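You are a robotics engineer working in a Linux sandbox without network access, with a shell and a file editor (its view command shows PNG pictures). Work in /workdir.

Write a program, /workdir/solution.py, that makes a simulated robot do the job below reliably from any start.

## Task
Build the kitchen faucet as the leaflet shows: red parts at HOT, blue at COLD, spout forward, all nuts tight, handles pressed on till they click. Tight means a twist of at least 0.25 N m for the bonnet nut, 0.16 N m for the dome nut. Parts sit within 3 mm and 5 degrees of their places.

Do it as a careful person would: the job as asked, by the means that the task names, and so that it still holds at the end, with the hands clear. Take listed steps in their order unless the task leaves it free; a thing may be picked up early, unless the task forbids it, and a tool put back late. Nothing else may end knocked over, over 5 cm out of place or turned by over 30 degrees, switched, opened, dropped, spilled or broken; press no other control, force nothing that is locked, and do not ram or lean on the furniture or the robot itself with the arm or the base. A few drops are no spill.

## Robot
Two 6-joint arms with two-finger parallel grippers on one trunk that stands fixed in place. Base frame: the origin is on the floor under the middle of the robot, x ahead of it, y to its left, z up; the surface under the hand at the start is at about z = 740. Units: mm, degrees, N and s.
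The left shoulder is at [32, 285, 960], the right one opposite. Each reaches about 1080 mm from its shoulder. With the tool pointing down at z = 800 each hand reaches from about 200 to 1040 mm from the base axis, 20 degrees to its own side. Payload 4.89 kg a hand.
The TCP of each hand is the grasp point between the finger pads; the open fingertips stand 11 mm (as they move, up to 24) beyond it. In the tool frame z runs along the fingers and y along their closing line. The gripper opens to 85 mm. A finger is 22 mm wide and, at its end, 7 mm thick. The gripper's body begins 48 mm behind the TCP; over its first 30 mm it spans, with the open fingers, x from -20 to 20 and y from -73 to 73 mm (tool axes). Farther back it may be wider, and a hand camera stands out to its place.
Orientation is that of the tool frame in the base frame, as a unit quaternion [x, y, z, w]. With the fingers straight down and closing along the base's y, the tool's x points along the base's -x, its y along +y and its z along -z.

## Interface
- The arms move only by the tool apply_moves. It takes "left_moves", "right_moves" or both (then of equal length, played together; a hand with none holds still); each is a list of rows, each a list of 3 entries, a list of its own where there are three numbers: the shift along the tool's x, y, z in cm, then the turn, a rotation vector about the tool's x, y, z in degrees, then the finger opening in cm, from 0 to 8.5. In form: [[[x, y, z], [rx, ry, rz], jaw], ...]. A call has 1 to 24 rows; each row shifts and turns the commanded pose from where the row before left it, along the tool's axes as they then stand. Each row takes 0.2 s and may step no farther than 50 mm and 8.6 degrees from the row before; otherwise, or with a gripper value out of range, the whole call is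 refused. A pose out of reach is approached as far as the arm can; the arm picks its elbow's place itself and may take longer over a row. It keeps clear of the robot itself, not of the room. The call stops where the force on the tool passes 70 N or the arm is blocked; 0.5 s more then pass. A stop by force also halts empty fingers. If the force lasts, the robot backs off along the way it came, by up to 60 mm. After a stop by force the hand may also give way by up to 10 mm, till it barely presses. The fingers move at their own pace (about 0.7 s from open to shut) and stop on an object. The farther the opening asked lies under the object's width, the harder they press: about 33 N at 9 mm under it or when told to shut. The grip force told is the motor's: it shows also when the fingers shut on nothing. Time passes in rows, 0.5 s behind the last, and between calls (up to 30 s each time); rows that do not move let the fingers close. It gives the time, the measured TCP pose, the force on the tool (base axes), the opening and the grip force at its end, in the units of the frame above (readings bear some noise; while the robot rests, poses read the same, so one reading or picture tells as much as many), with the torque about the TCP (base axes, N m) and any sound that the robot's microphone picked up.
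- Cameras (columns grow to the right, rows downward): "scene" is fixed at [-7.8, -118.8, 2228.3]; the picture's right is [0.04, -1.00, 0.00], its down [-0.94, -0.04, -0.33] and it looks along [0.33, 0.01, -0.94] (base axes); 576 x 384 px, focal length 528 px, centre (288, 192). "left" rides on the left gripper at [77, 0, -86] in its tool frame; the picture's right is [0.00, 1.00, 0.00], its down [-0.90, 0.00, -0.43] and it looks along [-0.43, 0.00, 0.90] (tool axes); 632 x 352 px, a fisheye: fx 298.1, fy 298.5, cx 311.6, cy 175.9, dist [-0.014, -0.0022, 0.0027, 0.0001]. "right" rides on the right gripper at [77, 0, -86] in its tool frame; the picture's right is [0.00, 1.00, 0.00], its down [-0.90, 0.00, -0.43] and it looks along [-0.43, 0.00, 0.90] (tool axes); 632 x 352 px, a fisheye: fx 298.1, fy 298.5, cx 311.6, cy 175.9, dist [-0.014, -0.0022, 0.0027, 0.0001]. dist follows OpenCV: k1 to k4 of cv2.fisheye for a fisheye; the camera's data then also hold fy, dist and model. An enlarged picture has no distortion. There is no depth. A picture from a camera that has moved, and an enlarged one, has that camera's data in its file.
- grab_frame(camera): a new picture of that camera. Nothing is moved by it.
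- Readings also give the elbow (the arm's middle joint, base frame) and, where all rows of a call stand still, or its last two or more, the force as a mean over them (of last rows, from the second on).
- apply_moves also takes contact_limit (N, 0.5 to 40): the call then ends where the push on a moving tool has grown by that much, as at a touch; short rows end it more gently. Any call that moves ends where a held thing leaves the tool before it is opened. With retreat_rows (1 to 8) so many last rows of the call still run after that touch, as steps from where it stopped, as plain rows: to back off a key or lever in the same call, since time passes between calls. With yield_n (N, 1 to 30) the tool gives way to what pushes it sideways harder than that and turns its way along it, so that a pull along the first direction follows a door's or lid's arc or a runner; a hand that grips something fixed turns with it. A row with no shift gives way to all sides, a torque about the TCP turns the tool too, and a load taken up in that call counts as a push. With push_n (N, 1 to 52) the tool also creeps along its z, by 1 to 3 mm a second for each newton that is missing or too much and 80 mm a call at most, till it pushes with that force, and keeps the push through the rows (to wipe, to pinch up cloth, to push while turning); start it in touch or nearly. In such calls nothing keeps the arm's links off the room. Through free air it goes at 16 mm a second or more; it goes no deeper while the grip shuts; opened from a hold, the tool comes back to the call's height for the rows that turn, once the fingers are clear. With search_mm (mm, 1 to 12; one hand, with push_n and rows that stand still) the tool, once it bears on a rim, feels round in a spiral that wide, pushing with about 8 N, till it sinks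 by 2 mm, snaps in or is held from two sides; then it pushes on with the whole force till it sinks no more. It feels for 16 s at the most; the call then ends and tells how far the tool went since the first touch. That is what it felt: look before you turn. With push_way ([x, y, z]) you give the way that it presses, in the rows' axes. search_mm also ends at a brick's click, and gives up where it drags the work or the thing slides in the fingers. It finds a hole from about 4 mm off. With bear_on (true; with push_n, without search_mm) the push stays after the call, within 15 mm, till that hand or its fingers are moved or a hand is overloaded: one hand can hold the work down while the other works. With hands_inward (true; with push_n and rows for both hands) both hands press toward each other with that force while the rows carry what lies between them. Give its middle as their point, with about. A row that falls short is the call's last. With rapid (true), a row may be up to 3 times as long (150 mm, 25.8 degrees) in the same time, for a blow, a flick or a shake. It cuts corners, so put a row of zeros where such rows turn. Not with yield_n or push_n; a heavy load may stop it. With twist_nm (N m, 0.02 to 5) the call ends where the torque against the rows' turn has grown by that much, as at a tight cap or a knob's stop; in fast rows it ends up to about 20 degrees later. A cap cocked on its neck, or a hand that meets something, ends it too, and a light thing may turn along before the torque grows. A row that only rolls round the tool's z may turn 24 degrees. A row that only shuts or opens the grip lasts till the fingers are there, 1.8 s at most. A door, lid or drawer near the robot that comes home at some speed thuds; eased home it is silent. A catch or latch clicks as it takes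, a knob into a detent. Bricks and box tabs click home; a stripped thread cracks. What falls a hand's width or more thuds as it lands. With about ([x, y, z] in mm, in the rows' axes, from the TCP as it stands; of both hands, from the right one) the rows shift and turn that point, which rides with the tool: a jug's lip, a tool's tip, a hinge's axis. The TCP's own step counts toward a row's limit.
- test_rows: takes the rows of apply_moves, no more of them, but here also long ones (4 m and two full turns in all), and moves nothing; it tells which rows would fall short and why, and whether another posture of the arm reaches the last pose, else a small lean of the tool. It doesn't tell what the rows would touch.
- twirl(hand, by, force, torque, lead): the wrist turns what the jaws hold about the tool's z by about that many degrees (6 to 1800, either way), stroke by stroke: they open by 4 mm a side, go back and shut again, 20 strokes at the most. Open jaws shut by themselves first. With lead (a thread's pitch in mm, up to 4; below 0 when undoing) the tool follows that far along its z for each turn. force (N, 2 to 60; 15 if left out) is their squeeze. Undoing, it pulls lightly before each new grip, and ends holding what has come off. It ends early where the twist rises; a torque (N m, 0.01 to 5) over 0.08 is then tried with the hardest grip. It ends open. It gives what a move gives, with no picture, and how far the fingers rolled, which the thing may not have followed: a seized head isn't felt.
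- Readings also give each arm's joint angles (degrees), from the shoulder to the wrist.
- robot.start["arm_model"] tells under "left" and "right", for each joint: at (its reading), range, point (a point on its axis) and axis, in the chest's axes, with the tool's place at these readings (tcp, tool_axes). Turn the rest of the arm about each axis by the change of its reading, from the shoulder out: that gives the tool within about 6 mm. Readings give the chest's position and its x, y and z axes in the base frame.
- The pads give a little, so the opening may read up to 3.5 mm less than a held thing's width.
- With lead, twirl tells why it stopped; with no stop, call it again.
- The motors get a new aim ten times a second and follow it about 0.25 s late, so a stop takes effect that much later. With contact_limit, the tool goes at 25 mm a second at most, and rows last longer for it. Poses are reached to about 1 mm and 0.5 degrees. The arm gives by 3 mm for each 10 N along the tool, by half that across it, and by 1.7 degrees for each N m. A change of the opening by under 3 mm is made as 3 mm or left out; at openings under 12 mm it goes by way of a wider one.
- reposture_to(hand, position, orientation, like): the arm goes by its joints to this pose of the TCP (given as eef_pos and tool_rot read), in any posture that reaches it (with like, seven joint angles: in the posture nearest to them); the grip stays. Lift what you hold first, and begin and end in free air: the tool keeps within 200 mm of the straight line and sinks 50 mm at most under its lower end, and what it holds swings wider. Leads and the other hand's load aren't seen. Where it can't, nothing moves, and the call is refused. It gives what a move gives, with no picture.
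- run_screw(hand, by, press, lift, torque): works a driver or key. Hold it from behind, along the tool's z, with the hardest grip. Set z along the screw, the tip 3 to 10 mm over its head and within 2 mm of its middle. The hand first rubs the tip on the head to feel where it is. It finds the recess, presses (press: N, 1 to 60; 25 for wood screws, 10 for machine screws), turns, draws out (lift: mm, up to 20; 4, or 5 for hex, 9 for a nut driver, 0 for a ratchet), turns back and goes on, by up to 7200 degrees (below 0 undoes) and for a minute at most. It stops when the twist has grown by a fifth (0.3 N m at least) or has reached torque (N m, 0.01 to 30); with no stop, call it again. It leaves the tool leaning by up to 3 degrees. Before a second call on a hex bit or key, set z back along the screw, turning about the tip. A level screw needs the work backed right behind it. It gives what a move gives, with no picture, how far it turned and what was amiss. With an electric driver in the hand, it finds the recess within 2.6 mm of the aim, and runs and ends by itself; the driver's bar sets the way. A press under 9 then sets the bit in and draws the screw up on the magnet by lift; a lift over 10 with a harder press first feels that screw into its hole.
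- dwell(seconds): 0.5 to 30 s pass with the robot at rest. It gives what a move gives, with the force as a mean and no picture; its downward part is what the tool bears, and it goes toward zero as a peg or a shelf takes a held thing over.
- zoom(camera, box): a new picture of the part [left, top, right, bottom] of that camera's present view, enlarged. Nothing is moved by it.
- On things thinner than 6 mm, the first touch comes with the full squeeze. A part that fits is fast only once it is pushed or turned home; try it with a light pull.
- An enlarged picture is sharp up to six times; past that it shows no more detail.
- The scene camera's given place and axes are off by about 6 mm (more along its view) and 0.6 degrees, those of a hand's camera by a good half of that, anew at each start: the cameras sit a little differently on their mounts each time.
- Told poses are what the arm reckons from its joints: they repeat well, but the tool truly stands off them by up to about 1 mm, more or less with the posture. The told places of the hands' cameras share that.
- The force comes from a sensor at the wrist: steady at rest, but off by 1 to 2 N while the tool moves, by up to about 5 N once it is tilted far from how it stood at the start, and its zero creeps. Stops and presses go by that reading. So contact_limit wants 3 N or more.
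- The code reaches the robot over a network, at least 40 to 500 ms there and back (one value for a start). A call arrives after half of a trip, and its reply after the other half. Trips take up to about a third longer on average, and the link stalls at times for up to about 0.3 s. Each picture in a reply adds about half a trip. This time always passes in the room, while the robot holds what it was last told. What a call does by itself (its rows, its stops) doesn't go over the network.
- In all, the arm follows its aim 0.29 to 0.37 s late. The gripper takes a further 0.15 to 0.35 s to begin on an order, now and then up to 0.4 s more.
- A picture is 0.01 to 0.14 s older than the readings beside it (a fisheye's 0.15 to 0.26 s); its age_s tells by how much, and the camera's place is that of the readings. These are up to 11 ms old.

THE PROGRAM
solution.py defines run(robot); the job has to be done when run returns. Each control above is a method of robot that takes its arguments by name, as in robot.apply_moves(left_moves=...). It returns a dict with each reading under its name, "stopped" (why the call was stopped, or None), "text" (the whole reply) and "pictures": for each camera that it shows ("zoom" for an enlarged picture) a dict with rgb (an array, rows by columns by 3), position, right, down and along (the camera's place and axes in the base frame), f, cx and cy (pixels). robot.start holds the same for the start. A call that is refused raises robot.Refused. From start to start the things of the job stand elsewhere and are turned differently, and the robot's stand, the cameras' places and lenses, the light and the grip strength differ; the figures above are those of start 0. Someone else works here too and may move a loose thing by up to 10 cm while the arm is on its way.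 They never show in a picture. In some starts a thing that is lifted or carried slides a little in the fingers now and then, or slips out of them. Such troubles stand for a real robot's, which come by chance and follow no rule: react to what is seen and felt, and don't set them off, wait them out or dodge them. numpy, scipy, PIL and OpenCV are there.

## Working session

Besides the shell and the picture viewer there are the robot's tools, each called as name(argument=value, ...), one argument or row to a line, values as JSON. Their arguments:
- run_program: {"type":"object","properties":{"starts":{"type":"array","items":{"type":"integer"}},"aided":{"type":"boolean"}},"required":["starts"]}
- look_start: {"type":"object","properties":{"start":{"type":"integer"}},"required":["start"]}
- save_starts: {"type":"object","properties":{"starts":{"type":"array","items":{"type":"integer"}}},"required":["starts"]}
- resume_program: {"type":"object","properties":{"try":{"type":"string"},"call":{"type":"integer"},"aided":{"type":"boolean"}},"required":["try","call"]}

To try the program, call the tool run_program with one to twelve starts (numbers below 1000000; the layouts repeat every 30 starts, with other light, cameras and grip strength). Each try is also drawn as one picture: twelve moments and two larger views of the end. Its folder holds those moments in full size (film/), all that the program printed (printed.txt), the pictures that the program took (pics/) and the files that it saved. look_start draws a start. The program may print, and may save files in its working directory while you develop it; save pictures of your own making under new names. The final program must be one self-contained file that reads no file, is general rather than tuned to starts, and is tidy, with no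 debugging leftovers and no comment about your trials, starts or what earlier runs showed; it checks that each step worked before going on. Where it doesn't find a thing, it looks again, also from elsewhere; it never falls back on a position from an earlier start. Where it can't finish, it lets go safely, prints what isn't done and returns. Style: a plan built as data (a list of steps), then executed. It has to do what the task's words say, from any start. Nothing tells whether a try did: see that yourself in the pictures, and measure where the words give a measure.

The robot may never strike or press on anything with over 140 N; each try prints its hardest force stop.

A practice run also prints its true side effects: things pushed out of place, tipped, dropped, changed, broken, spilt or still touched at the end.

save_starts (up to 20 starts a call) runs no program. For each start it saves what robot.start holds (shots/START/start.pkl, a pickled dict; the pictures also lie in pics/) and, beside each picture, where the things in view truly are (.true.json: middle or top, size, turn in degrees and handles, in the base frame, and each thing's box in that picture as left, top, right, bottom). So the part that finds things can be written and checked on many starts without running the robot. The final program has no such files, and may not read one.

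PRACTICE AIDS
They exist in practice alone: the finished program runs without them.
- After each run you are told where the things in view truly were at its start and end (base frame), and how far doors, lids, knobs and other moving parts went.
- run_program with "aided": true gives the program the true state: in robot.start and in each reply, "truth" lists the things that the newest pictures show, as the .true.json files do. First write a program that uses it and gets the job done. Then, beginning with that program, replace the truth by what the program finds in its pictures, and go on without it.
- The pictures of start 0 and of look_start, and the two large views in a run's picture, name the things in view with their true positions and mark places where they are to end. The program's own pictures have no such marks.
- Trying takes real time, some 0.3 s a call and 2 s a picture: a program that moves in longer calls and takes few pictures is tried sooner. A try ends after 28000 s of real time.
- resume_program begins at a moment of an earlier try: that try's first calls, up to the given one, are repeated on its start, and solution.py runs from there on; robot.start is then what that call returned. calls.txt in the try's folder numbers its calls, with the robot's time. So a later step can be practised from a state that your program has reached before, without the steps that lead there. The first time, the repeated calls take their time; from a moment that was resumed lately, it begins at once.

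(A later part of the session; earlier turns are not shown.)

```bash
cd /workdir; ls dev dev/src; wc -l dev/src/*; cat dev/src/00_head.py dev/src/10_hand.py dev/src/20_shapes.py
```

```text
dev:
__pycache__
build.py
core.py
data.py
edit.py
lib0.py
lv.py
meas.py
mount0.pkl
pairs.py
prep.py
rv.py
seats.py
sheet.py
src
t_fit.py
t_meas.py
t_paint.py
t_room.py
t_seat.py
t_sp.py
trace.py
v_fit.py

dev/src:
00_head.py
10_hand.py
20_shapes.py
25_parts.py
28_chart.py
30_calib.py
35_room.py
40_motion.py
45_grips.py
50_job.py
60_plan.py
  148 dev/src/00_head.py
  208 dev/src/10_hand.py
  210 dev/src/20_shapes.py
   24 dev/src/25_parts.py
  113 dev/src/28_chart.py
   44 dev/src/30_calib.py
  296 dev/src/35_room.py
  151 dev/src/40_motion.py
  132 dev/src/45_grips.py
  413 dev/src/50_job.py
   65 dev/src/60_plan.py
 1804 total
"""Builds the kitchen faucet as its leaflet shows.

Lengths are in mm, angles in degrees, forces in N; places are in the base frame.
"""
import contextlib
import copy
import functools
import heapq
import itertools
from dataclasses import dataclass, field

import cv2
import numpy as np
from scipy import ndimage
from scipy.optimize import least_squares
from scipy.spatial.transform import Rotation

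TABLE = 740.0
UP = np.array([0.0, 0.0, 1.0])
DOWNWARD = np.diag([-1.0, 1.0, -1.0])


class Setback(Exception):
    """Something did not work out; the step may be tried again."""


# ---------------------------------------------------------------- geometry

def turn(vector):
    """Rotation matrix of a rotation vector."""
    return Rotation.from_rotvec(np.asarray(vector, float), degrees=True).as_matrix()


def turn_of(matrix):
    return Rotation.from_matrix(matrix).as_rotvec(degrees=True)


def unit(vector):
    vector = np.asarray(vector, float)
    return vector / np.maximum(np.linalg.norm(vector, axis=-1, keepdims=True), 1e-9)


def wrap(angle):
    return (angle + 180.0) % 360.0 - 180.0


def heading(vector):
    return np.degrees(np.arctan2(vector[..., 1], vector[..., 0]))


def angle_between(a, b):
    return np.degrees(np.arccos(np.clip(np.sum(unit(a) * unit(b), -1), -1.0, 1.0)))


def swing(a, b, short=0.0):
    """The least rotation that takes direction a to direction b, or to within short of it."""
    axis = np.cross(a, b)
    if np.linalg.norm(axis) < 1e-6:
        axis = np.cross(a, [0.6, 0.48, 0.64])
    return turn(unit(axis) * max(angle_between(a, b) - short, 0.0))


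def at(place, z):
    return np.array([place[0], place[1], z], float)


def gap(a, b):
    """Level distance between places."""
    return np.linalg.norm(np.asarray(a)[..., :2] - np.asarray(b)[..., :2], axis=-1)


def ramp(values, start, end):
    return np.clip((values - start) / (end - start), 0.0, 1.0)


def subdivided(line, step):
    """The points of a line, with more between them so that none is over a step from the next."""
    pieces = [np.linspace(a, b, int(np.linalg.norm(b - a) / step) + 1, endpoint=False) for a, b in zip(line, line[1:])]
    return np.vstack(pieces + [line[-1:]])


def circle_points(circles, count):
    """Points round circles (radius, height) about the z axis."""
    angles = np.linspace(0, 2 * np.pi, count, endpoint=False)
    return np.vstack([np.stack(np.broadcast_arrays(r * np.cos(angles), r * np.sin(angles), z), -1) for r, z in circles])


def level_grid(middle, half_x, half_y, step, z, yaw=0.0):
    """Points of a level rectangle, rows along its x and columns along its y."""
    x, y = np.meshgrid(np.arange(-half_x, half_x + 1e-6, step), np.arange(-half_y, half_y + 1e-6, step),
                       indexing="ij")
    return at(middle, z) + np.stack([x, y, np.zeros_like(x)], -1) @ turn(UP * yaw).T


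def tool(yaw=0.0, lean=0.0):
    """Tool axes with the fingers down; a lean swings their tips away from the camera's side."""
    return turn(UP * yaw) @ turn([0.0, -lean, 0.0]) @ DOWNWARD


def yaw_of(axes):
    """How far tool axes are turned about the vertical, whatever their lean."""
    x, z = axes[..., 0], axes[..., 2]
    return heading(-x - x[..., 2:] * (z - UP) / np.maximum(1 - z[..., 2:], 1e-6))


@dataclass
class Pose:
    """Place and axes of a tool or of a shape's foot; match is how well pictures bore it out."""
    place: np.ndarray
    axes: np.ndarray = field(default_factory=lambda: np.eye(3))
    match: float = 0.0

    @property
    def axis(self):
        return self.axes[:, 2]

    @property
    def tilt(self):
        return angle_between(self.axis, UP)

    @property
    def sure(self):
        return self.match > 0.5

    @property
    def inverse(self):
        return self.relative(Pose(np.zeros(3)))

    def apply(self, points):
        return self.place + np.asarray(points, float) @ self.axes.T

    def local(self, points):
        return (points - self.place) @ self.axes

    def carrying(self, inner):
        """A pose that is given in this one's axes, in the base frame."""
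        return Pose(self.apply(inner.place), self.axes @ inner.axes, inner.match)

    def relative(self, outer):
        """A pose of the base frame in this one's axes."""
        return Pose(self.local(outer.place), self.axes.T @ outer.axes, outer.match)

    def moved(self, twist):
        return Pose(self.place + twist[:3], turn(np.degrees(twist[3:])) @ self.axes, self.match)


def best_of(poses):
    return max(poses, key=lambda pose: pose.match)


# ---------------------------------------------------------------- pictures

CAMERA_PLACE = np.array([76.7, 0.0, -86.1])
CAMERA_AXES = turn([0.0, -25.5, 0.0]) @ np.array([[0.0, -1.0, 0.0], [1.0, 0.0, 0.0], [0.0, 0.0, 1.0]])


def sample(image, pixels):
    pixels = pixels.astype(np.float32)
    return cv2.remap(image, pixels[..., 0], pixels[..., 1], cv2.INTER_LINEAR, borderMode=cv2.BORDER_REPLICATE)


class View:
    """An enlarged picture of a hand camera, with the hand's pose and opening.

    screens: things that are known to stand in the picture and hide what lies behind them.
    """

    def __init__(self, picture, opening, mount):
        self.rgb = np.asarray(picture["rgb"])
        self.focal = picture["f"]
        self.middle = np.array([picture["cx"], picture["cy"]]) - 0.5
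        u, _, v = np.linalg.svd(np.array([picture[key] for key in ("right", "down", "along")]).T)
        self.tool_axes = u @ v @ CAMERA_AXES.T
        self.tool_place = np.array(picture["position"]) - self.tool_axes @ CAMERA_PLACE
        self.opening, self.screens = opening, []
        self.mount_at(mount)

    def smoothed(self, sigma):
        """The picture's square root, which evens out light and shade, blurred by about sigma."""
        return self.blurred(round(2 * np.log2(max(sigma, 0.9))))

    @functools.lru_cache(12)
    def blurred(self, level):
        return cv2.GaussianBlur(np.sqrt(self.rgb + np.float32(10)), (0, 0), 2 ** (level / 2))

    def in_hues(self):
        """The same view without light and shade, so that only borders between colours show."""
        view, rgb = copy.copy(self), self.rgb + np.float32(12)
        view.rgb = 200 * rgb / rgb.max(-1, keepdims=True)
        return view

    def mount_at(self, mount):
        """Places the camera on the tool, given its shift and turn from the drawing."""
        self.place = self.tool_place + self.tool_axes @ (CAMERA_PLACE + mount[:3])
        self.axes = self.tool_axes @ turn(mount[3:]) @ CAMERA_AXES

    def project(self, points):
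        local = (points - self.place) @ self.axes
        return self.middle + self.focal * local[..., :2] / np.maximum(local[..., 2:], 1e-3)

    def on_level(self, pixels, z):
        """Where the rays through the pixels meet the height z."""
        flat = (np.asarray(pixels, float) - self.middle) / self.focal
        rays = np.concatenate([flat, np.ones_like(flat[..., :1])], -1) @ self.axes.T
        return self.place + rays * (z - self.place[2]) / rays[..., 2:]


# ---------------------------------------------------------------- hands

def tip_length(opening):
    """How far the fingertips stand beyond the TCP."""
    return float(np.interp(opening, [10, 20, 30, 40, 50, 60, 70, 85],
                           [24.6, 24.4, 23.8, 22.8, 21.2, 19.2, 16.5, 11.1]))


class Hand:
    """One arm with its gripper and camera.

    aim: the pose that it was last told, about which the joints' steps scatter the tool.
    held: the pose of its load in the tool's axes.
    """

    def __init__(self, robot, name):
        self.robot, self.name = robot, name
        self.side = 1.0 if name == "left" else -1.0
        self.lens = robot.start["pictures"][name]
        self.base = np.array(robot.start["arm_model"][name]["point"][0])
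        self.mount = np.zeros(6)
        self.jaw = 85.0
        self.load = self.held = None
        self.clicks = 0
        self.read(robot.start)

    def read(self, reply):
        self.place = np.array(reply[self.name + "_eef_pos"], float)
        self.axes = Rotation.from_quat(reply[self.name + "_tool_rot"]).as_matrix()
        self.opening = reply[self.name + "_opening"]
        self.clicks += "snap" in reply["text"]
        self.aim = self.pose
        return reply

    def expect(self, aim, travel=0.0):
        """Takes a pose for the aim; the readings count the more against it, the longer the way was."""
        shift, spin = self.place - aim.place, turn_of(aim.axes.T @ self.axes)
        if np.linalg.norm(shift) < 2.5 and np.linalg.norm(spin) < 0.6:
            self.aim = Pose(aim.place + min(0.25 + travel / 150, 1.0) * shift, aim.axes @ turn(0.25 * spin))

    @property
    def pose(self):
        return Pose(self.place, self.axes)

    @property
    def load_pose(self):
        return self.pose.carrying(self.held)

    @property
    def gripping(self):
        return self.opening > self.jaw + 1.0

    def wrist(self, places, axes):
        """The wrist's middle, its distance from the arm's base, and the heading of the arm's plane."""
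        wrists = places - 142.0 * axes[..., 2]
        radius = gap(wrists, self.base)
        return wrists, radius, heading(wrists - self.base) + self.side * np.degrees(np.arcsin(np.minimum(133 / radius, 1)))

    def twist(self, places, axes):
        """How far the wrist stands from the middle of its range."""
        return wrap(yaw_of(axes) - self.wrist(places, axes)[2])

    def strain(self, places, axes):
        """A cost that rises toward the arm's limits; above 20 they are probably passed."""
        wrists, radius, _ = self.wrist(places, axes)
        tilt, twist = angle_between(axes[..., 2], -UP), np.abs(self.twist(places, axes))
        spares = [(radius - np.interp(wrists[..., 2], [900, 1000], [280, 215])) / 25, (905 - radius) / 50,
                  (169 - 0.4 * tilt - twist) / 25]
        return sum(2 * ramp(spare, 1, 0) + 25 * (spare < 0) - 10 * np.minimum(spare, 0) for spare in spares)

    def between(self, start, end, places, shares):
        """Tool axes on the way between two poses, such that the wrist stays within its range."""
        twists = [self.twist(pose.place, pose.axes) for pose in (start, end)]
        upright = [turn(-UP * yaw_of(pose.axes)) @ pose.axes for pose in (start, end)]
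        tilt = turn_of(upright[0].T @ upright[1])
        planes = np.array([self.wrist(pose.place, pose.axes)[2] - self.wrist(pose.place, DOWNWARD)[2]
                           for pose in (start, end)])
        yaws = self.wrist(places, DOWNWARD)[2] + np.interp(shares, [0, 1], twists + planes)
        return turn(yaws[:, None] * UP) @ upright[0] @ turn(shares[:, None] * tilt)

    def rows(self, stops, stride, swivel=8.0):
        """Rows that lead straight from each pose of stops to the next."""
        rows, last = [], self.aim
        for stop in stops:
            shift, spin = stop.place - last.place, turn_of(last.axes.T @ stop.axes)
            count = int(np.ceil(max(np.linalg.norm(shift) / stride, np.linalg.norm(spin) / swivel, 0.5)))
            for k in range(count):
                axes = last.axes @ turn(spin * k / count)
                rows.append([(shift @ axes / count / 10).tolist(), (spin / count).tolist(), self.jaw / 10])
            last = stop
        return rows

    def reaches(self, stops):
        sparse = stops[:-2:len(stops) // 14 + 1] + stops[-2:]
        try:
            reply = self.robot.test_rows(**{self.name + "_moves": self.rows(sparse, 1000.0, 170.0)})
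        except self.robot.Refused:
            return False
        return "fall short" not in reply["text"]

    def play(self, rows, **options):
        for first in range(0, len(rows), 24):
            reply = self.read(self.robot.apply_moves(**{self.name + "_moves": rows[first:first + 24]}, **options))
            if self.load and not self.gripping:
                raise Setback(f"the {self.load.name} slipped out of the {self.name} hand")
            if reply["stopped"]:
                break
        return reply

    def still(self, count):
        return [[[0, 0, 0], [0, 0, 0], self.jaw / 10]] * count

    def follow(self, stops, stride=45.0, leeway=6.0):
        """Moves through free air and comes to rest at the last pose."""
        travel = np.linalg.norm(stops[-1].place - self.place)
        reply = self.play(self.rows(stops, stride) + self.still(2))
        if reply["stopped"]:
            raise Setback(f"the {self.name} hand was stopped: {reply['stopped']}")
        if np.linalg.norm(self.place - stops[-1].place) > leeway:
            raise Setback(f"the {self.name} hand fell short")
        self.expect(stops[-1], travel)

    def shift(self, vector):
        self.follow([Pose(self.aim.place + vector, self.aim.axes)], 15.0, leeway=25.0)

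    def feel(self, vector, limit=4.0):
        """Moves slowly till a touch; tells whether there was one."""
        start, way = self.aim, unit(vector)
        touched = self.play(self.rows([Pose(start.place + vector, start.axes)], 3.0), contact_limit=limit)["stopped"]
        self.expect(Pose(start.place + (way * (way @ (self.place - start.place)) if touched else vector), start.axes))
        return bool(touched)

    def set_jaw(self, opening):
        aim, self.jaw = self.aim, float(np.clip(opening, 0.0, 85.0))
        self.play(self.still(1))
        self.expect(aim)

    def look(self, point, radius):
        """An enlarged picture that shows about that radius round a point."""
        axes = self.axes @ turn(self.mount[3:]) @ CAMERA_AXES
        local = (point - self.place - self.axes @ (CAMERA_PLACE + self.mount[:3])) @ axes
        off_axis = np.arctan2(np.hypot(*local[:2]), local[2])
        middle = np.array([self.lens["cx"], self.lens["cy"]]) + self.lens["f"] * off_axis * unit(local[:2])
        half = max(self.lens["f"] * np.arctan(radius / np.linalg.norm(local)), 52.0)
        size = np.array(self.lens["rgb"].shape[1::-1])
        half = np.minimum(half, size / 2)
        middle = np.clip(middle, half, size - half)
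        box = [int(round(edge)) for edge in (*(middle - half), *(middle + half))]
        return View(self.robot.zoom(camera=self.name, box=box)["pictures"]["zoom"], self.opening, self.mount)


# ---------------------------------------------------------------- shapes and their fit to pictures

def directions(count):
    """Unit vectors spread evenly over the sphere, from the top down."""
    z, angles = np.linspace(1, -1, count), 2.39996 * np.arange(count)
    return np.stack([np.sqrt(1 - z ** 2) * np.cos(angles), np.sqrt(1 - z ** 2) * np.sin(angles), z], -1)


class Shape:
    """A turned part.

    outline: its section as (radius, height), from the foot outward and up.
    circles: the sharp edges and colour borders that show in pictures.
    tube: points (x, y, z, radius) along a pipe that is joined to it; the core is the shape without it.
    """
    GRAIN = 0.1

    def __init__(self, outline, circles, tube=(), spacing=2.0):
        self.outline = np.array(outline, float)
        self.circles, self.spacing = circles, spacing
        self.radius, self.height = self.outline.max(0)
        section = np.zeros((int(self.height / self.GRAIN) + 3, int(self.radius / self.GRAIN) + 3), np.uint8)
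        cv2.fillPoly(section, [np.round(self.outline / self.GRAIN + [0, 1]).astype(np.int32)], 1)
        self.section = cv2.erode(section, np.ones((5, 5))) > 0
        self.tube = np.array(tube, float).reshape(-1, 4)
        self.core = Shape(outline, circles) if tube else self
        self.skeleton = np.vstack([[0, 0, self.height / 2], subdivided(self.tube, 8.0)[:, :3]])
        self.middle = (self.skeleton.min(0) + self.skeleton.max(0)) / 2
        self.size = float(np.linalg.norm(self.surface(3.0) - self.middle, axis=-1).max())

    @functools.cache
    def surface(self, step):
        """Points all over the shape, about a step apart."""
        section = subdivided(np.vstack([self.outline, self.outline[:1]]), step)
        ball = directions(int(1000 / step ** 2))
        return np.vstack([circle_points(section, int(2 * np.pi * self.radius / step))]
                         + [core[:3] + core[3] * ball for core in subdivided(self.tube, 2 * step)])

    def contains(self, points):
        rows = np.clip(points[..., 2] / self.GRAIN + 1, 0, self.section.shape[0] - 1).astype(int)
        columns = np.hypot(points[..., 0], points[..., 1]) / self.GRAIN
        inside = self.section[rows, np.minimum(columns, self.section.shape[1] - 1).astype(int)]
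        for a, b in zip(self.tube, self.tube[1:]):
            share = np.clip((points - a[:3]) @ (b - a)[:3] / np.sum((b - a)[:3] ** 2), 0, 1)[..., None]
            nearest = a + share * (b - a)
            inside |= np.linalg.norm(points - nearest[..., :3], axis=-1) < nearest[..., 3] - 0.7
        return inside

    def hides(self, points, eye):
        sight = points[:, None] + unit(eye - points)[:, None] * np.geomspace(0.4, 70, 26)[:, None]
        return self.contains(sight).any(1)

    def edges(self, eye):
        """Points and tangents of the edges that show from a place, all in the shape's axes."""
        points = [circle_points([(r, z)], max(16, int(2 * np.pi * r / self.spacing))) for r, z in self.circles]
        tangents = [unit(np.cross(UP, circle)) for circle in points]
        walls = [(np.array([0, 0, a[1], a[0]]), np.array([0, 0, b[1], b[0]]))
                 for a, b in zip(self.outline, self.outline[1:]) if b[1] - a[1] > 2.5 and a[0] == b[0]]
        for a, b in walls + list(zip(self.tube, self.tube[1:])):
            along = unit((b - a)[:3])
            count = max(1, int(np.linalg.norm((b - a)[:3]) / self.spacing))
            core = a + (b - a) * ((np.arange(count) + 0.5) / count)[:, None]
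            toward = eye - core[0, :3]
            toward -= along * (toward @ along)
            sine = core[:, 3:] / max(np.linalg.norm(toward), 1e-6)
            if sine.max() < 0.9:
                for way in (1, -1):
                    outward = sine * unit(toward) + way * np.sqrt(1 - sine ** 2) * np.cross(along, unit(toward))
                    points.append(core[:, :3] + core[:, 3:] * outward)
                    tangents.append(np.tile(along, (count, 1)))
        points, tangents = np.concatenate(points), np.concatenate(tangents)
        shown = ~self.hides(points, eye)
        return points[shown], tangents[shown]


def finger_boxes(opening):
    """The gripper as boxes (low corner, high corner) in the tool's axes."""
    tip, half = tip_length(opening), opening / 2
    right = [([-11.5, half, tip - 40], [11.5, half + 7.5, tip]),
             ([-11.5, half + 7, tip - 45], [11.5, half + 15.5, tip - 7]),
             ([-19.5, half + 4, -60], [19.5, min(half + 30, 73), tip - 36])]
    left = [([a[0], -b[1], a[2]], [b[0], -a[1], b[2]]) for a, b in right]
    return np.array(right + left + [([-38, -64, -110], [30, 64, -50])])


def shown_in(view, points, shape, margin=1.0):
    """Which points of a shape lie in the picture, and neither behind the gripper nor behind another thing."""
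    pixels = view.project(points)
    shown = np.all((pixels > 3) & (pixels < np.array(view.rgb.shape[1::-1]) - 4), axis=-1)
    eye = (view.place - view.tool_place) @ view.tool_axes
    rays = (points - view.place) @ view.tool_axes
    rays = np.where(np.abs(rays) < 1e-6, 1e-6, rays)
    for low, high in finger_boxes(view.opening):
        a, b = (low - margin - eye) / rays, (high + margin - eye) / rays
        enter, leave = np.minimum(a, b).max(-1), np.maximum(a, b).min(-1)
        shown &= ~((enter < leave) & (enter < 1) & (leave > 0))
    for screen in view.screens:
        if screen.shape.core is not shape.core:
            shown &= ~screen.shape.core.hides(screen.pose.local(points), screen.pose.local(view.place))
    return shown


def shown_edges(shape, pose, view):
    points, tangents = shape.edges(pose.local(view.place))
    points, tangents = pose.apply(points), tangents @ pose.axes.T
    shown = shown_in(view, points, shape)
    return points[shown], tangents[shown]


def edge_profiles(shape, pose, views, offsets):
    """Edge strength across every shown edge point, and how each point moves with a twist of the pose."""
    strengths, slopes = [], []
    step = offsets[1] - offsets[0]
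    for view in views:
        points, tangents = shown_edges(shape, pose, view)
        if not len(points):
            continue
        across = unit(np.cross(tangents, points - view.place))
        pixel = np.linalg.norm(pose.place - view.place) / view.focal
        image = view.smoothed(0.8 * step / pixel)
        lines = points[:, None] + across[:, None] * offsets[:, None]
        colours = sum(sample(image, view.project(lines + shift * pixel * tangents[:, None]))
                      for shift in (-2.5, 0.0, 2.5)) / 3
        change = np.linalg.norm(np.gradient(colours, axis=1), axis=-1) * max(1.0, pixel / step)
        strengths.append(change / (change + 0.1))
        slopes.append(np.hstack([across, np.cross(points - pose.place, across)]))
    if not strengths:
        return np.zeros((1, len(offsets))), np.zeros((1, 6))
    return np.concatenate(strengths), np.concatenate(slopes)


@functools.lru_cache(4)
def edge_maps(view, shrink):
    """Edge strength in eight directions over a shrunk picture; smooth shading counts for nothing."""
    image = cv2.resize(view.smoothed(0.8 * shrink), None, fx=1 / shrink, fy=1 / shrink)
    down, right = np.gradient(image, axis=(0, 1))
    changes = np.array([np.linalg.norm(right * np.cos(angle) + down * np.sin(angle), axis=-1)
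                        for angle in np.float32(np.arange(8) * np.pi / 8)])
    changes = np.maximum(changes - 0.5 * np.roll(changes, 4, 0), 0)
    strengths = changes / (changes + 0.1)
    return np.pad(strengths - ndimage.grey_opening(strengths, size=(1, 7, 7)), [(0, 0), (1, 1), (1, 1)])


def slides(shape, pose, views, count, reach, rise=0.0, ground=None):
    """The best few distinct shifts of a pose: level within reach, up or down within rise, or resting on a ground."""
    step = max(0.4, (reach + rise) / 16) if reach < 25 else 1.6
    shifts = level_grid([0, 0], reach, reach, step, 0.0).reshape(-1, 3)
    shifts = np.vstack([shifts + UP * z for z in np.linspace(-rise, rise, 2 * int(0.4 * rise / step) + 1)])
    if ground:
        points = pose.apply(shape.surface(4.0))
        points = points[::len(points) // 100 + 1]
        shifts[:, 2] = np.max(ground.under(points + shifts[:, None]) - points[:, 2], 1)
    scores, total = np.zeros(len(shifts)), 0
    for view in views:
        points, tangents = (every[::len(every) // 150 + 1] for every in shown_edges(shape, pose, view))
        shrink = max(1, round(step * view.focal / np.linalg.norm(pose.place - view.place)))
        maps = edge_maps(view, shrink)
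        ways = np.round(heading(view.project(points + tangents) - view.project(points)) / 22.5 + 4).astype(int) % 8
        pixels = np.clip((view.project(points + shifts[:, None]) + 0.5) / shrink + 1, 0, np.array(maps.shape[:0:-1]) - 1)
        scores += maps[ways, pixels[..., 1].astype(int), pixels[..., 0].astype(int)].sum(1)
        total += len(points)
    found = []
    for _ in range(count):
        best = shifts[scores.argmax()]
        found.append(Pose(pose.place + best, pose.axes, float(scores.max()) / max(total, 1)))
        scores[np.linalg.norm(shifts - best, axis=1) < 2.5 * step] = 0
    return found


LEVEL = np.eye(6)[:2]
SHIFT = np.eye(6)[:3]
FREE = np.eye(6)


def refine(shape, pose, views, freedom=LEVEL, windows=(1.2, 0.8, 0.5, 0.35)):
    """Draws a pose onto the nearest edges, moving it only by the twists in freedom.

    Its match is the share of the edge points that are met, with all directions counting alike.
    """
    damping = np.diag(np.abs(freedom) @ [0.02, 0.02, 0.02, 20, 20, 20])
    pixel = min(np.linalg.norm(pose.place - view.place) / view.focal for view in views)
    for window in windows:
        window = max(window, 1.2 * pixel)
        offsets = np.linspace(-3 * window, 3 * window, 31)
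        strengths, slopes = edge_profiles(shape, pose, views, offsets)
        peaks = strengths - ndimage.grey_opening(strengths, size=(1, 21))
        peaks *= strengths >= ndimage.maximum_filter1d(strengths, 3, axis=1)
        peaks[:, [0, -1]] = 0
        ways = np.round(heading(slopes) / 30).astype(int) % 6
        slopes, twist, rows = slopes @ freedom.T, np.zeros(len(freedom)), np.arange(len(peaks))
        for _ in range(8):
            pulls = peaks * np.exp(-0.5 * ((offsets - (slopes @ twist)[:, None]) / window) ** 2)
            best = pulls.argmax(1)
            before, on, after = (strengths[rows, np.clip(best + k, 0, 30)] for k in (-1, 0, 1))
            fraction = 0.5 * (after - before) / np.maximum(2 * on - before - after, 1e-6)
            targets = offsets[best] + np.clip(fraction, -0.5, 0.5) * (offsets[1] - offsets[0])
            errors = targets - slopes @ twist
            weights = pulls[rows, best] / (1 + (2 * errors / window) ** 2)
            twist = np.linalg.solve(slopes.T * weights @ slopes + damping, slopes.T * weights @ targets)
        pose = pose.moved(twist @ freedom)
    met = (peaks[rows, best] > 0.2) & (np.abs(errors) < window)
    pose.match = float(np.average(met, weights=1 / np.maximum(np.bincount(ways)[ways], 8)))
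    return pose


def seek(shape, pose, views, reach, rise=0.0, freedom=LEVEL, windows=(1.2, 0.8, 0.5, 0.35)):
    """The best fit of a shape within reach of a pose."""
    return best_of(refine(shape, guess, views, freedom, windows) for guess in slides(shape, pose, views, 3, reach, rise))
```

```bash
cd /workdir; cat dev/src/25_parts.py dev/src/28_chart.py dev/src/30_calib.py
```

```text
# ---------------------------------------------------------------- the parts

WASHER = Shape([(3.9, 0), (9.7, 0), (9.7, 5.9), (3.9, 5.9)], [(3.9, 0), (9.7, 0), (9.7, 5.9), (3.9, 5.9)], spacing=1.2)
CARTRIDGE = Shape(
    [(0, 0), (8.5, 0), (10, 1.5), (10, 14), (13.5, 14), (13.5, 17), (7, 17), (7, 31), (6, 32), (4, 32), (4, 43.5),
     (2.8, 45), (0, 45)],
    [(10, 1.5), (13.5, 14), (13.5, 17), (7, 17), (7, 31), (6, 32), (2.8, 45)], spacing=1.5)
BONNET = Shape([(17, 0), (19.5, 0), (19.5, 14), (18.5, 15), (8, 15), (8, 12), (15.5, 12), (15.5, 1.5)],
               [(19.5, 0), (19.5, 14), (18.5, 15), (8, 15), (8, 12), (17, 0), (15.5, 1.5)])
COVER = Shape([(23, 0), (24.7, 0), (24.7, 31.5), (20.6, 35.5), (7.8, 35.5), (7.8, 33), (21.5, 33), (21.5, 1.5)],
              [(24.7, 0), (24.7, 31.5), (20.6, 35.5), (7.8, 35.5), (23, 0), (21.5, 1.5)])
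HANDLE = Shape([(5.3, 0), (12, 0), (12, 6), (22.5, 6), (22.5, 22), (18, 26), (0, 26), (0, 13), (5.3, 13)],
               [(22.5, 6), (22.5, 11), (22.5, 17), (22.5, 22), (12, 26), (5.3, 0), (12, 0), (12, 6)])
RING = Shape([(11.7, 0), (18, 0), (18, 4), (11.7, 4)], [(11.7, 0), (18, 0), (18, 4), (11.7, 4)])
DOME = Shape([(12, 0), (18, 0), (18, 16), (14, 20.5), (8, 22.3), (0, 23), (0, 12), (10.5, 12), (10.5, 1.5)],
             [(18, 0), (18, 16), (12, 0), (10.5, 1.5)])
SPOUT = Shape([(11.7, 0), (19, 0), (19, 30), (11.7, 30)], [(11.7, 0), (19, 0), (19, 30), (11.7, 30)],
              tube=[(19, 0, 15, 8), (45, 0, 15, 8), (140, 0, 64.6, 8), (158, 0, 63, 8), (165, 0, 56.5, 8),
                    (165, 0, 44, 8), (165, 0, 43.9, 10.5), (165, 0, 31, 10.5)])
VALVE = Shape([(0, 0), (14.8, 0), (14.8, 22.4), (13.5, 24), (11.8, 24), (10.6, 22.6), (10.6, 4), (0, 4)],
              [(14.8, 22.4), (13.5, 24), (11.8, 24), (10.6, 22.6)], spacing=1.5)
POST = Shape([(0, 0), (11, 0), (11, 36.5), (9.4, 37), (9.4, 46), (8, 48), (0, 48)], [(9.4, 46), (8, 48)], spacing=1.2)


# ---------------------------------------------------------------- the chart of the table

GREEN, GREY, WOOD, BRASS, RED, BLUE, BLACK, SEEN, WHITE = range(9)


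def chroma(rgb):
    """Redness, blueness and lightness on a logarithmic scale."""
    red, green, blue = np.moveaxis(np.log(rgb + np.float32(6)), -1, 0)
    return np.stack([red - green, blue - green, green], -1)


def tints(rgb):
    """For each paint, which pixels of a close view may show it."""
    red, blue, light = np.moveaxis(chroma(rgb), -1, 0)
    grey = (red < 0.4) & (np.abs(blue) < 0.35)
    return {BRASS: (blue < -0.3) & (red < 0.7), RED: red > 0.35, BLUE: blue > 0.22, GREY: grey,
            BLACK: grey & (light < 4.3), WHITE: grey & (light > 4.6) & (red > -0.17)}


def colour_classes(view):
    """How far each pixel belongs to each colour, in 255ths, judged against the green table round it."""
    seen = unhidden(view)
    values = chroma(cv2.GaussianBlur(view.rgb, (0, 0), 0.6))
    table = np.median(values[(values[..., 0] < -0.07) & (values[..., 2] > 3.8) & (seen > 0)], axis=0)
    values = values - table
    red, blue, light = np.moveaxis(values, -1, 0)
    for _ in range(2):
        bare = (seen * (red + blue < 0.08) * (np.abs(red - blue) < 0.25) * (light > -1.0)).astype(np.float32)
        nearby = cv2.stackBlur(np.dstack([bare[..., None] * values, bare]), (121, 121))
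        red, blue, light = np.moveaxis(values - nearby[..., :3] / (nearby[..., 3:] + 0.02), -1, 0)
    plain = ramp(red - blue, 0.5, 0.36) * ramp(blue, 0.35, 0.25)
    classes = [
        ramp(red + blue, 0.11, 0.06) * plain,
        ramp(red + blue, 0.06, 0.11) * plain * ramp(light, -1.0, -0.7),
        ramp(red - blue, 0.36, 0.5) * ramp(red, 0.9, 0.7) * ramp(blue, -0.7, -0.5),
        ramp(blue, -0.5, -0.8) * ramp(red, 1.1, 0.8),
        ramp(red, 0.65, 0.9),
        ramp(blue, 0.25, 0.45),
        ramp(red + blue, 0.02, 0.1) * plain * ramp(light, -0.55, -0.9),
        np.ones_like(light)]
    return np.stack([(255 * share).astype(np.uint8) * seen for share in classes], -1)


def unhidden(view):
    """A mask of the pixels that the gripper leaves free."""
    mask = np.ones(view.rgb.shape[:2], np.uint8)
    for low, high in finger_boxes(view.opening):
        corners = np.array(list(itertools.product(*zip(np.maximum(low - 3, [-99, -99, -70]), high + 3))))
        pixels = view.project(view.tool_place + corners @ view.tool_axes.T)
        cv2.fillConvexPoly(mask, cv2.convexHull(np.clip(pixels, -9000, 9000).astype(np.int32)), 0)
    return mask


def band(inner, outer):
    return lambda x, y: (np.hypot(x, y) >= inner) & (np.hypot(x, y) <= outer)


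def patch(middle_x, middle_y, half_x, half_y):
    return lambda x, y: (np.abs(x - middle_x) <= half_x) & (np.abs(y - middle_y) <= half_y)


def frame(half_x, half_y, width):
    outer, inner = patch(0, 0, half_x + width, half_y + width), patch(0, 0, half_x, half_y)
    return lambda x, y: outer(x, y) & ~inner(x, y)


class Chart:
    """The colours of several views, laid onto level planes and fused."""

    def __init__(self, views):
        self.views = views
        self.classes = [colour_classes(view) for view in views]

    def colours(self, points):
        """Colour classes at points (rows, columns, 3); views from straight above count most."""
        total = np.zeros(points.shape[:2] + (SEEN + 1,), np.float32)
        for view, classes in zip(self.views, self.classes):
            pixels = view.project(points).astype(np.float32)
            weight = np.exp(-np.linalg.norm((points - view.place)[..., :2], axis=-1) / 45).astype(np.float32)
            for first in (0, 4):
                total[..., first:first + 4] += weight[..., None] * cv2.remap(
                    classes[..., first:first + 4], pixels[..., 0], pixels[..., 1], cv2.INTER_LINEAR)
        return total / np.maximum(total[..., SEEN:], 2e-3)

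    def search(self, pattern, z, yaws, extent, allowed):
        """The pose of a flat pattern at the height z, first roughly anywhere and then finely."""
        middle, half, step, spin = at([600, 0], z), (500, 720), 6.0, 6.0
        for _ in range(2):
            grid = level_grid(middle, *half, step, z)
            colours = self.colours(grid)
            barred, best = ~allowed(grid), None
            for yaw in np.arange(yaws[0], yaws[1] + 0.1, spin):
                scores = correlate(colours, pattern, step, extent, yaw) - barred
                if best is None or scores.max() > best.match:
                    best = Pose(grid.reshape(-1, 3)[scores.argmax()], turn(UP * yaw), float(scores.max()))
            yaw = heading(best.axes[:, 0])
            middle, half, step, spin, yaws = best.place, (extent + 14,) * 2, 2.0, 1.0, (yaw - 5, yaw + 5)
        return best


def correlate(colours, pattern, step, extent, yaw=0.0):
    """Scores a pattern, a list of (region, {colour: weight}), at every point of a grid."""
    half = step * np.ceil(extent / step)
    x, y, _ = np.moveaxis(level_grid([0, 0], half, half, step, 0.0, -yaw), -1, 0)
    kernels = {}
    for region, weights in pattern:
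        inside = region(x, y).astype(np.float32)
        for colour, weight in weights.items():
            kernels[colour] = kernels.get(colour, 0) + inside * (weight / max(float(inside.sum()), 1.0))
    return sum(cv2.filter2D(colours[..., colour], -1, kernel, borderType=cv2.BORDER_CONSTANT)
               for colour, kernel in kernels.items())


# ---------------------------------------------------------------- camera calibration

BLOCK_TOP = TABLE + 36.0
WORDS = {"HOT": np.float32([1.0, -1.3, 0.3]), "COLD": np.float32([-1.0, 0.0, 1.0])}


def letters(view, word, place, yaw):
    """Pixels of the middles of a word's letters in reading order, or None."""
    step = 0.2
    grid = level_grid(place, 22, 52, step, BLOCK_TOP, yaw)
    patch = sample(view.rgb, view.project(grid)).astype(np.float32)
    patch /= np.percentile(patch, 70, axis=(0, 1))
    ink = cv2.GaussianBlur(patch @ WORDS[word], (0, 0), 1.0)
    ink -= np.median(ink)
    inked = (ink > 0.5 * cv2.dilate(ink, np.ones((17, 17)))) & (ink > 0.35 * np.percentile(ink, 97.5))
    count, labels, stats, middles = cv2.connectedComponentsWithStats(inked.astype(np.uint8))
    found = [k for k in range(1, count) if 25 < stats[k, cv2.CC_STAT_AREA] * step ** 2 < 200
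             and 10 < stats[k, cv2.CC_STAT_HEIGHT] * step < 25]
    if len(found) != len(word):
        return None
    found.sort(key=lambda k: -middles[k, 0])
    return view.project(np.array([grid[labels == k].mean(0) for k in found]))


def solve_mount(sightings):
    """The camera's mount that makes the sightings (view, word, pixels) of the letters agree."""
    def errors(mount):
        for view, _, _ in sightings:
            view.mount_at(mount)
        places = [(word, view.on_level(pixels, BLOCK_TOP)[:, :2]) for view, word, pixels in sightings]
        return [(place - np.mean([p for w, p in places if w == word], 0)).ravel() for word, place in places]

    def misfit(mount):
        return np.concatenate(errors(mount) + [mount * [0.02, 0.02, 0.01, 0.2, 0.2, 0.2]])

    while len(sightings) >= 6:
        mount = least_squares(misfit, least_squares(misfit, np.zeros(6)).x, loss="soft_l1", f_scale=0.2).x
        spreads = [np.sqrt(np.mean(error ** 2)) for error in errors(mount)]
        if max(spreads) < 0.5:
            return mount
        sightings = [sighting for sighting, spread in zip(sightings, spreads) if spread < max(spreads)]
    raise Setback("the letters on the body are not seen well enough")
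```

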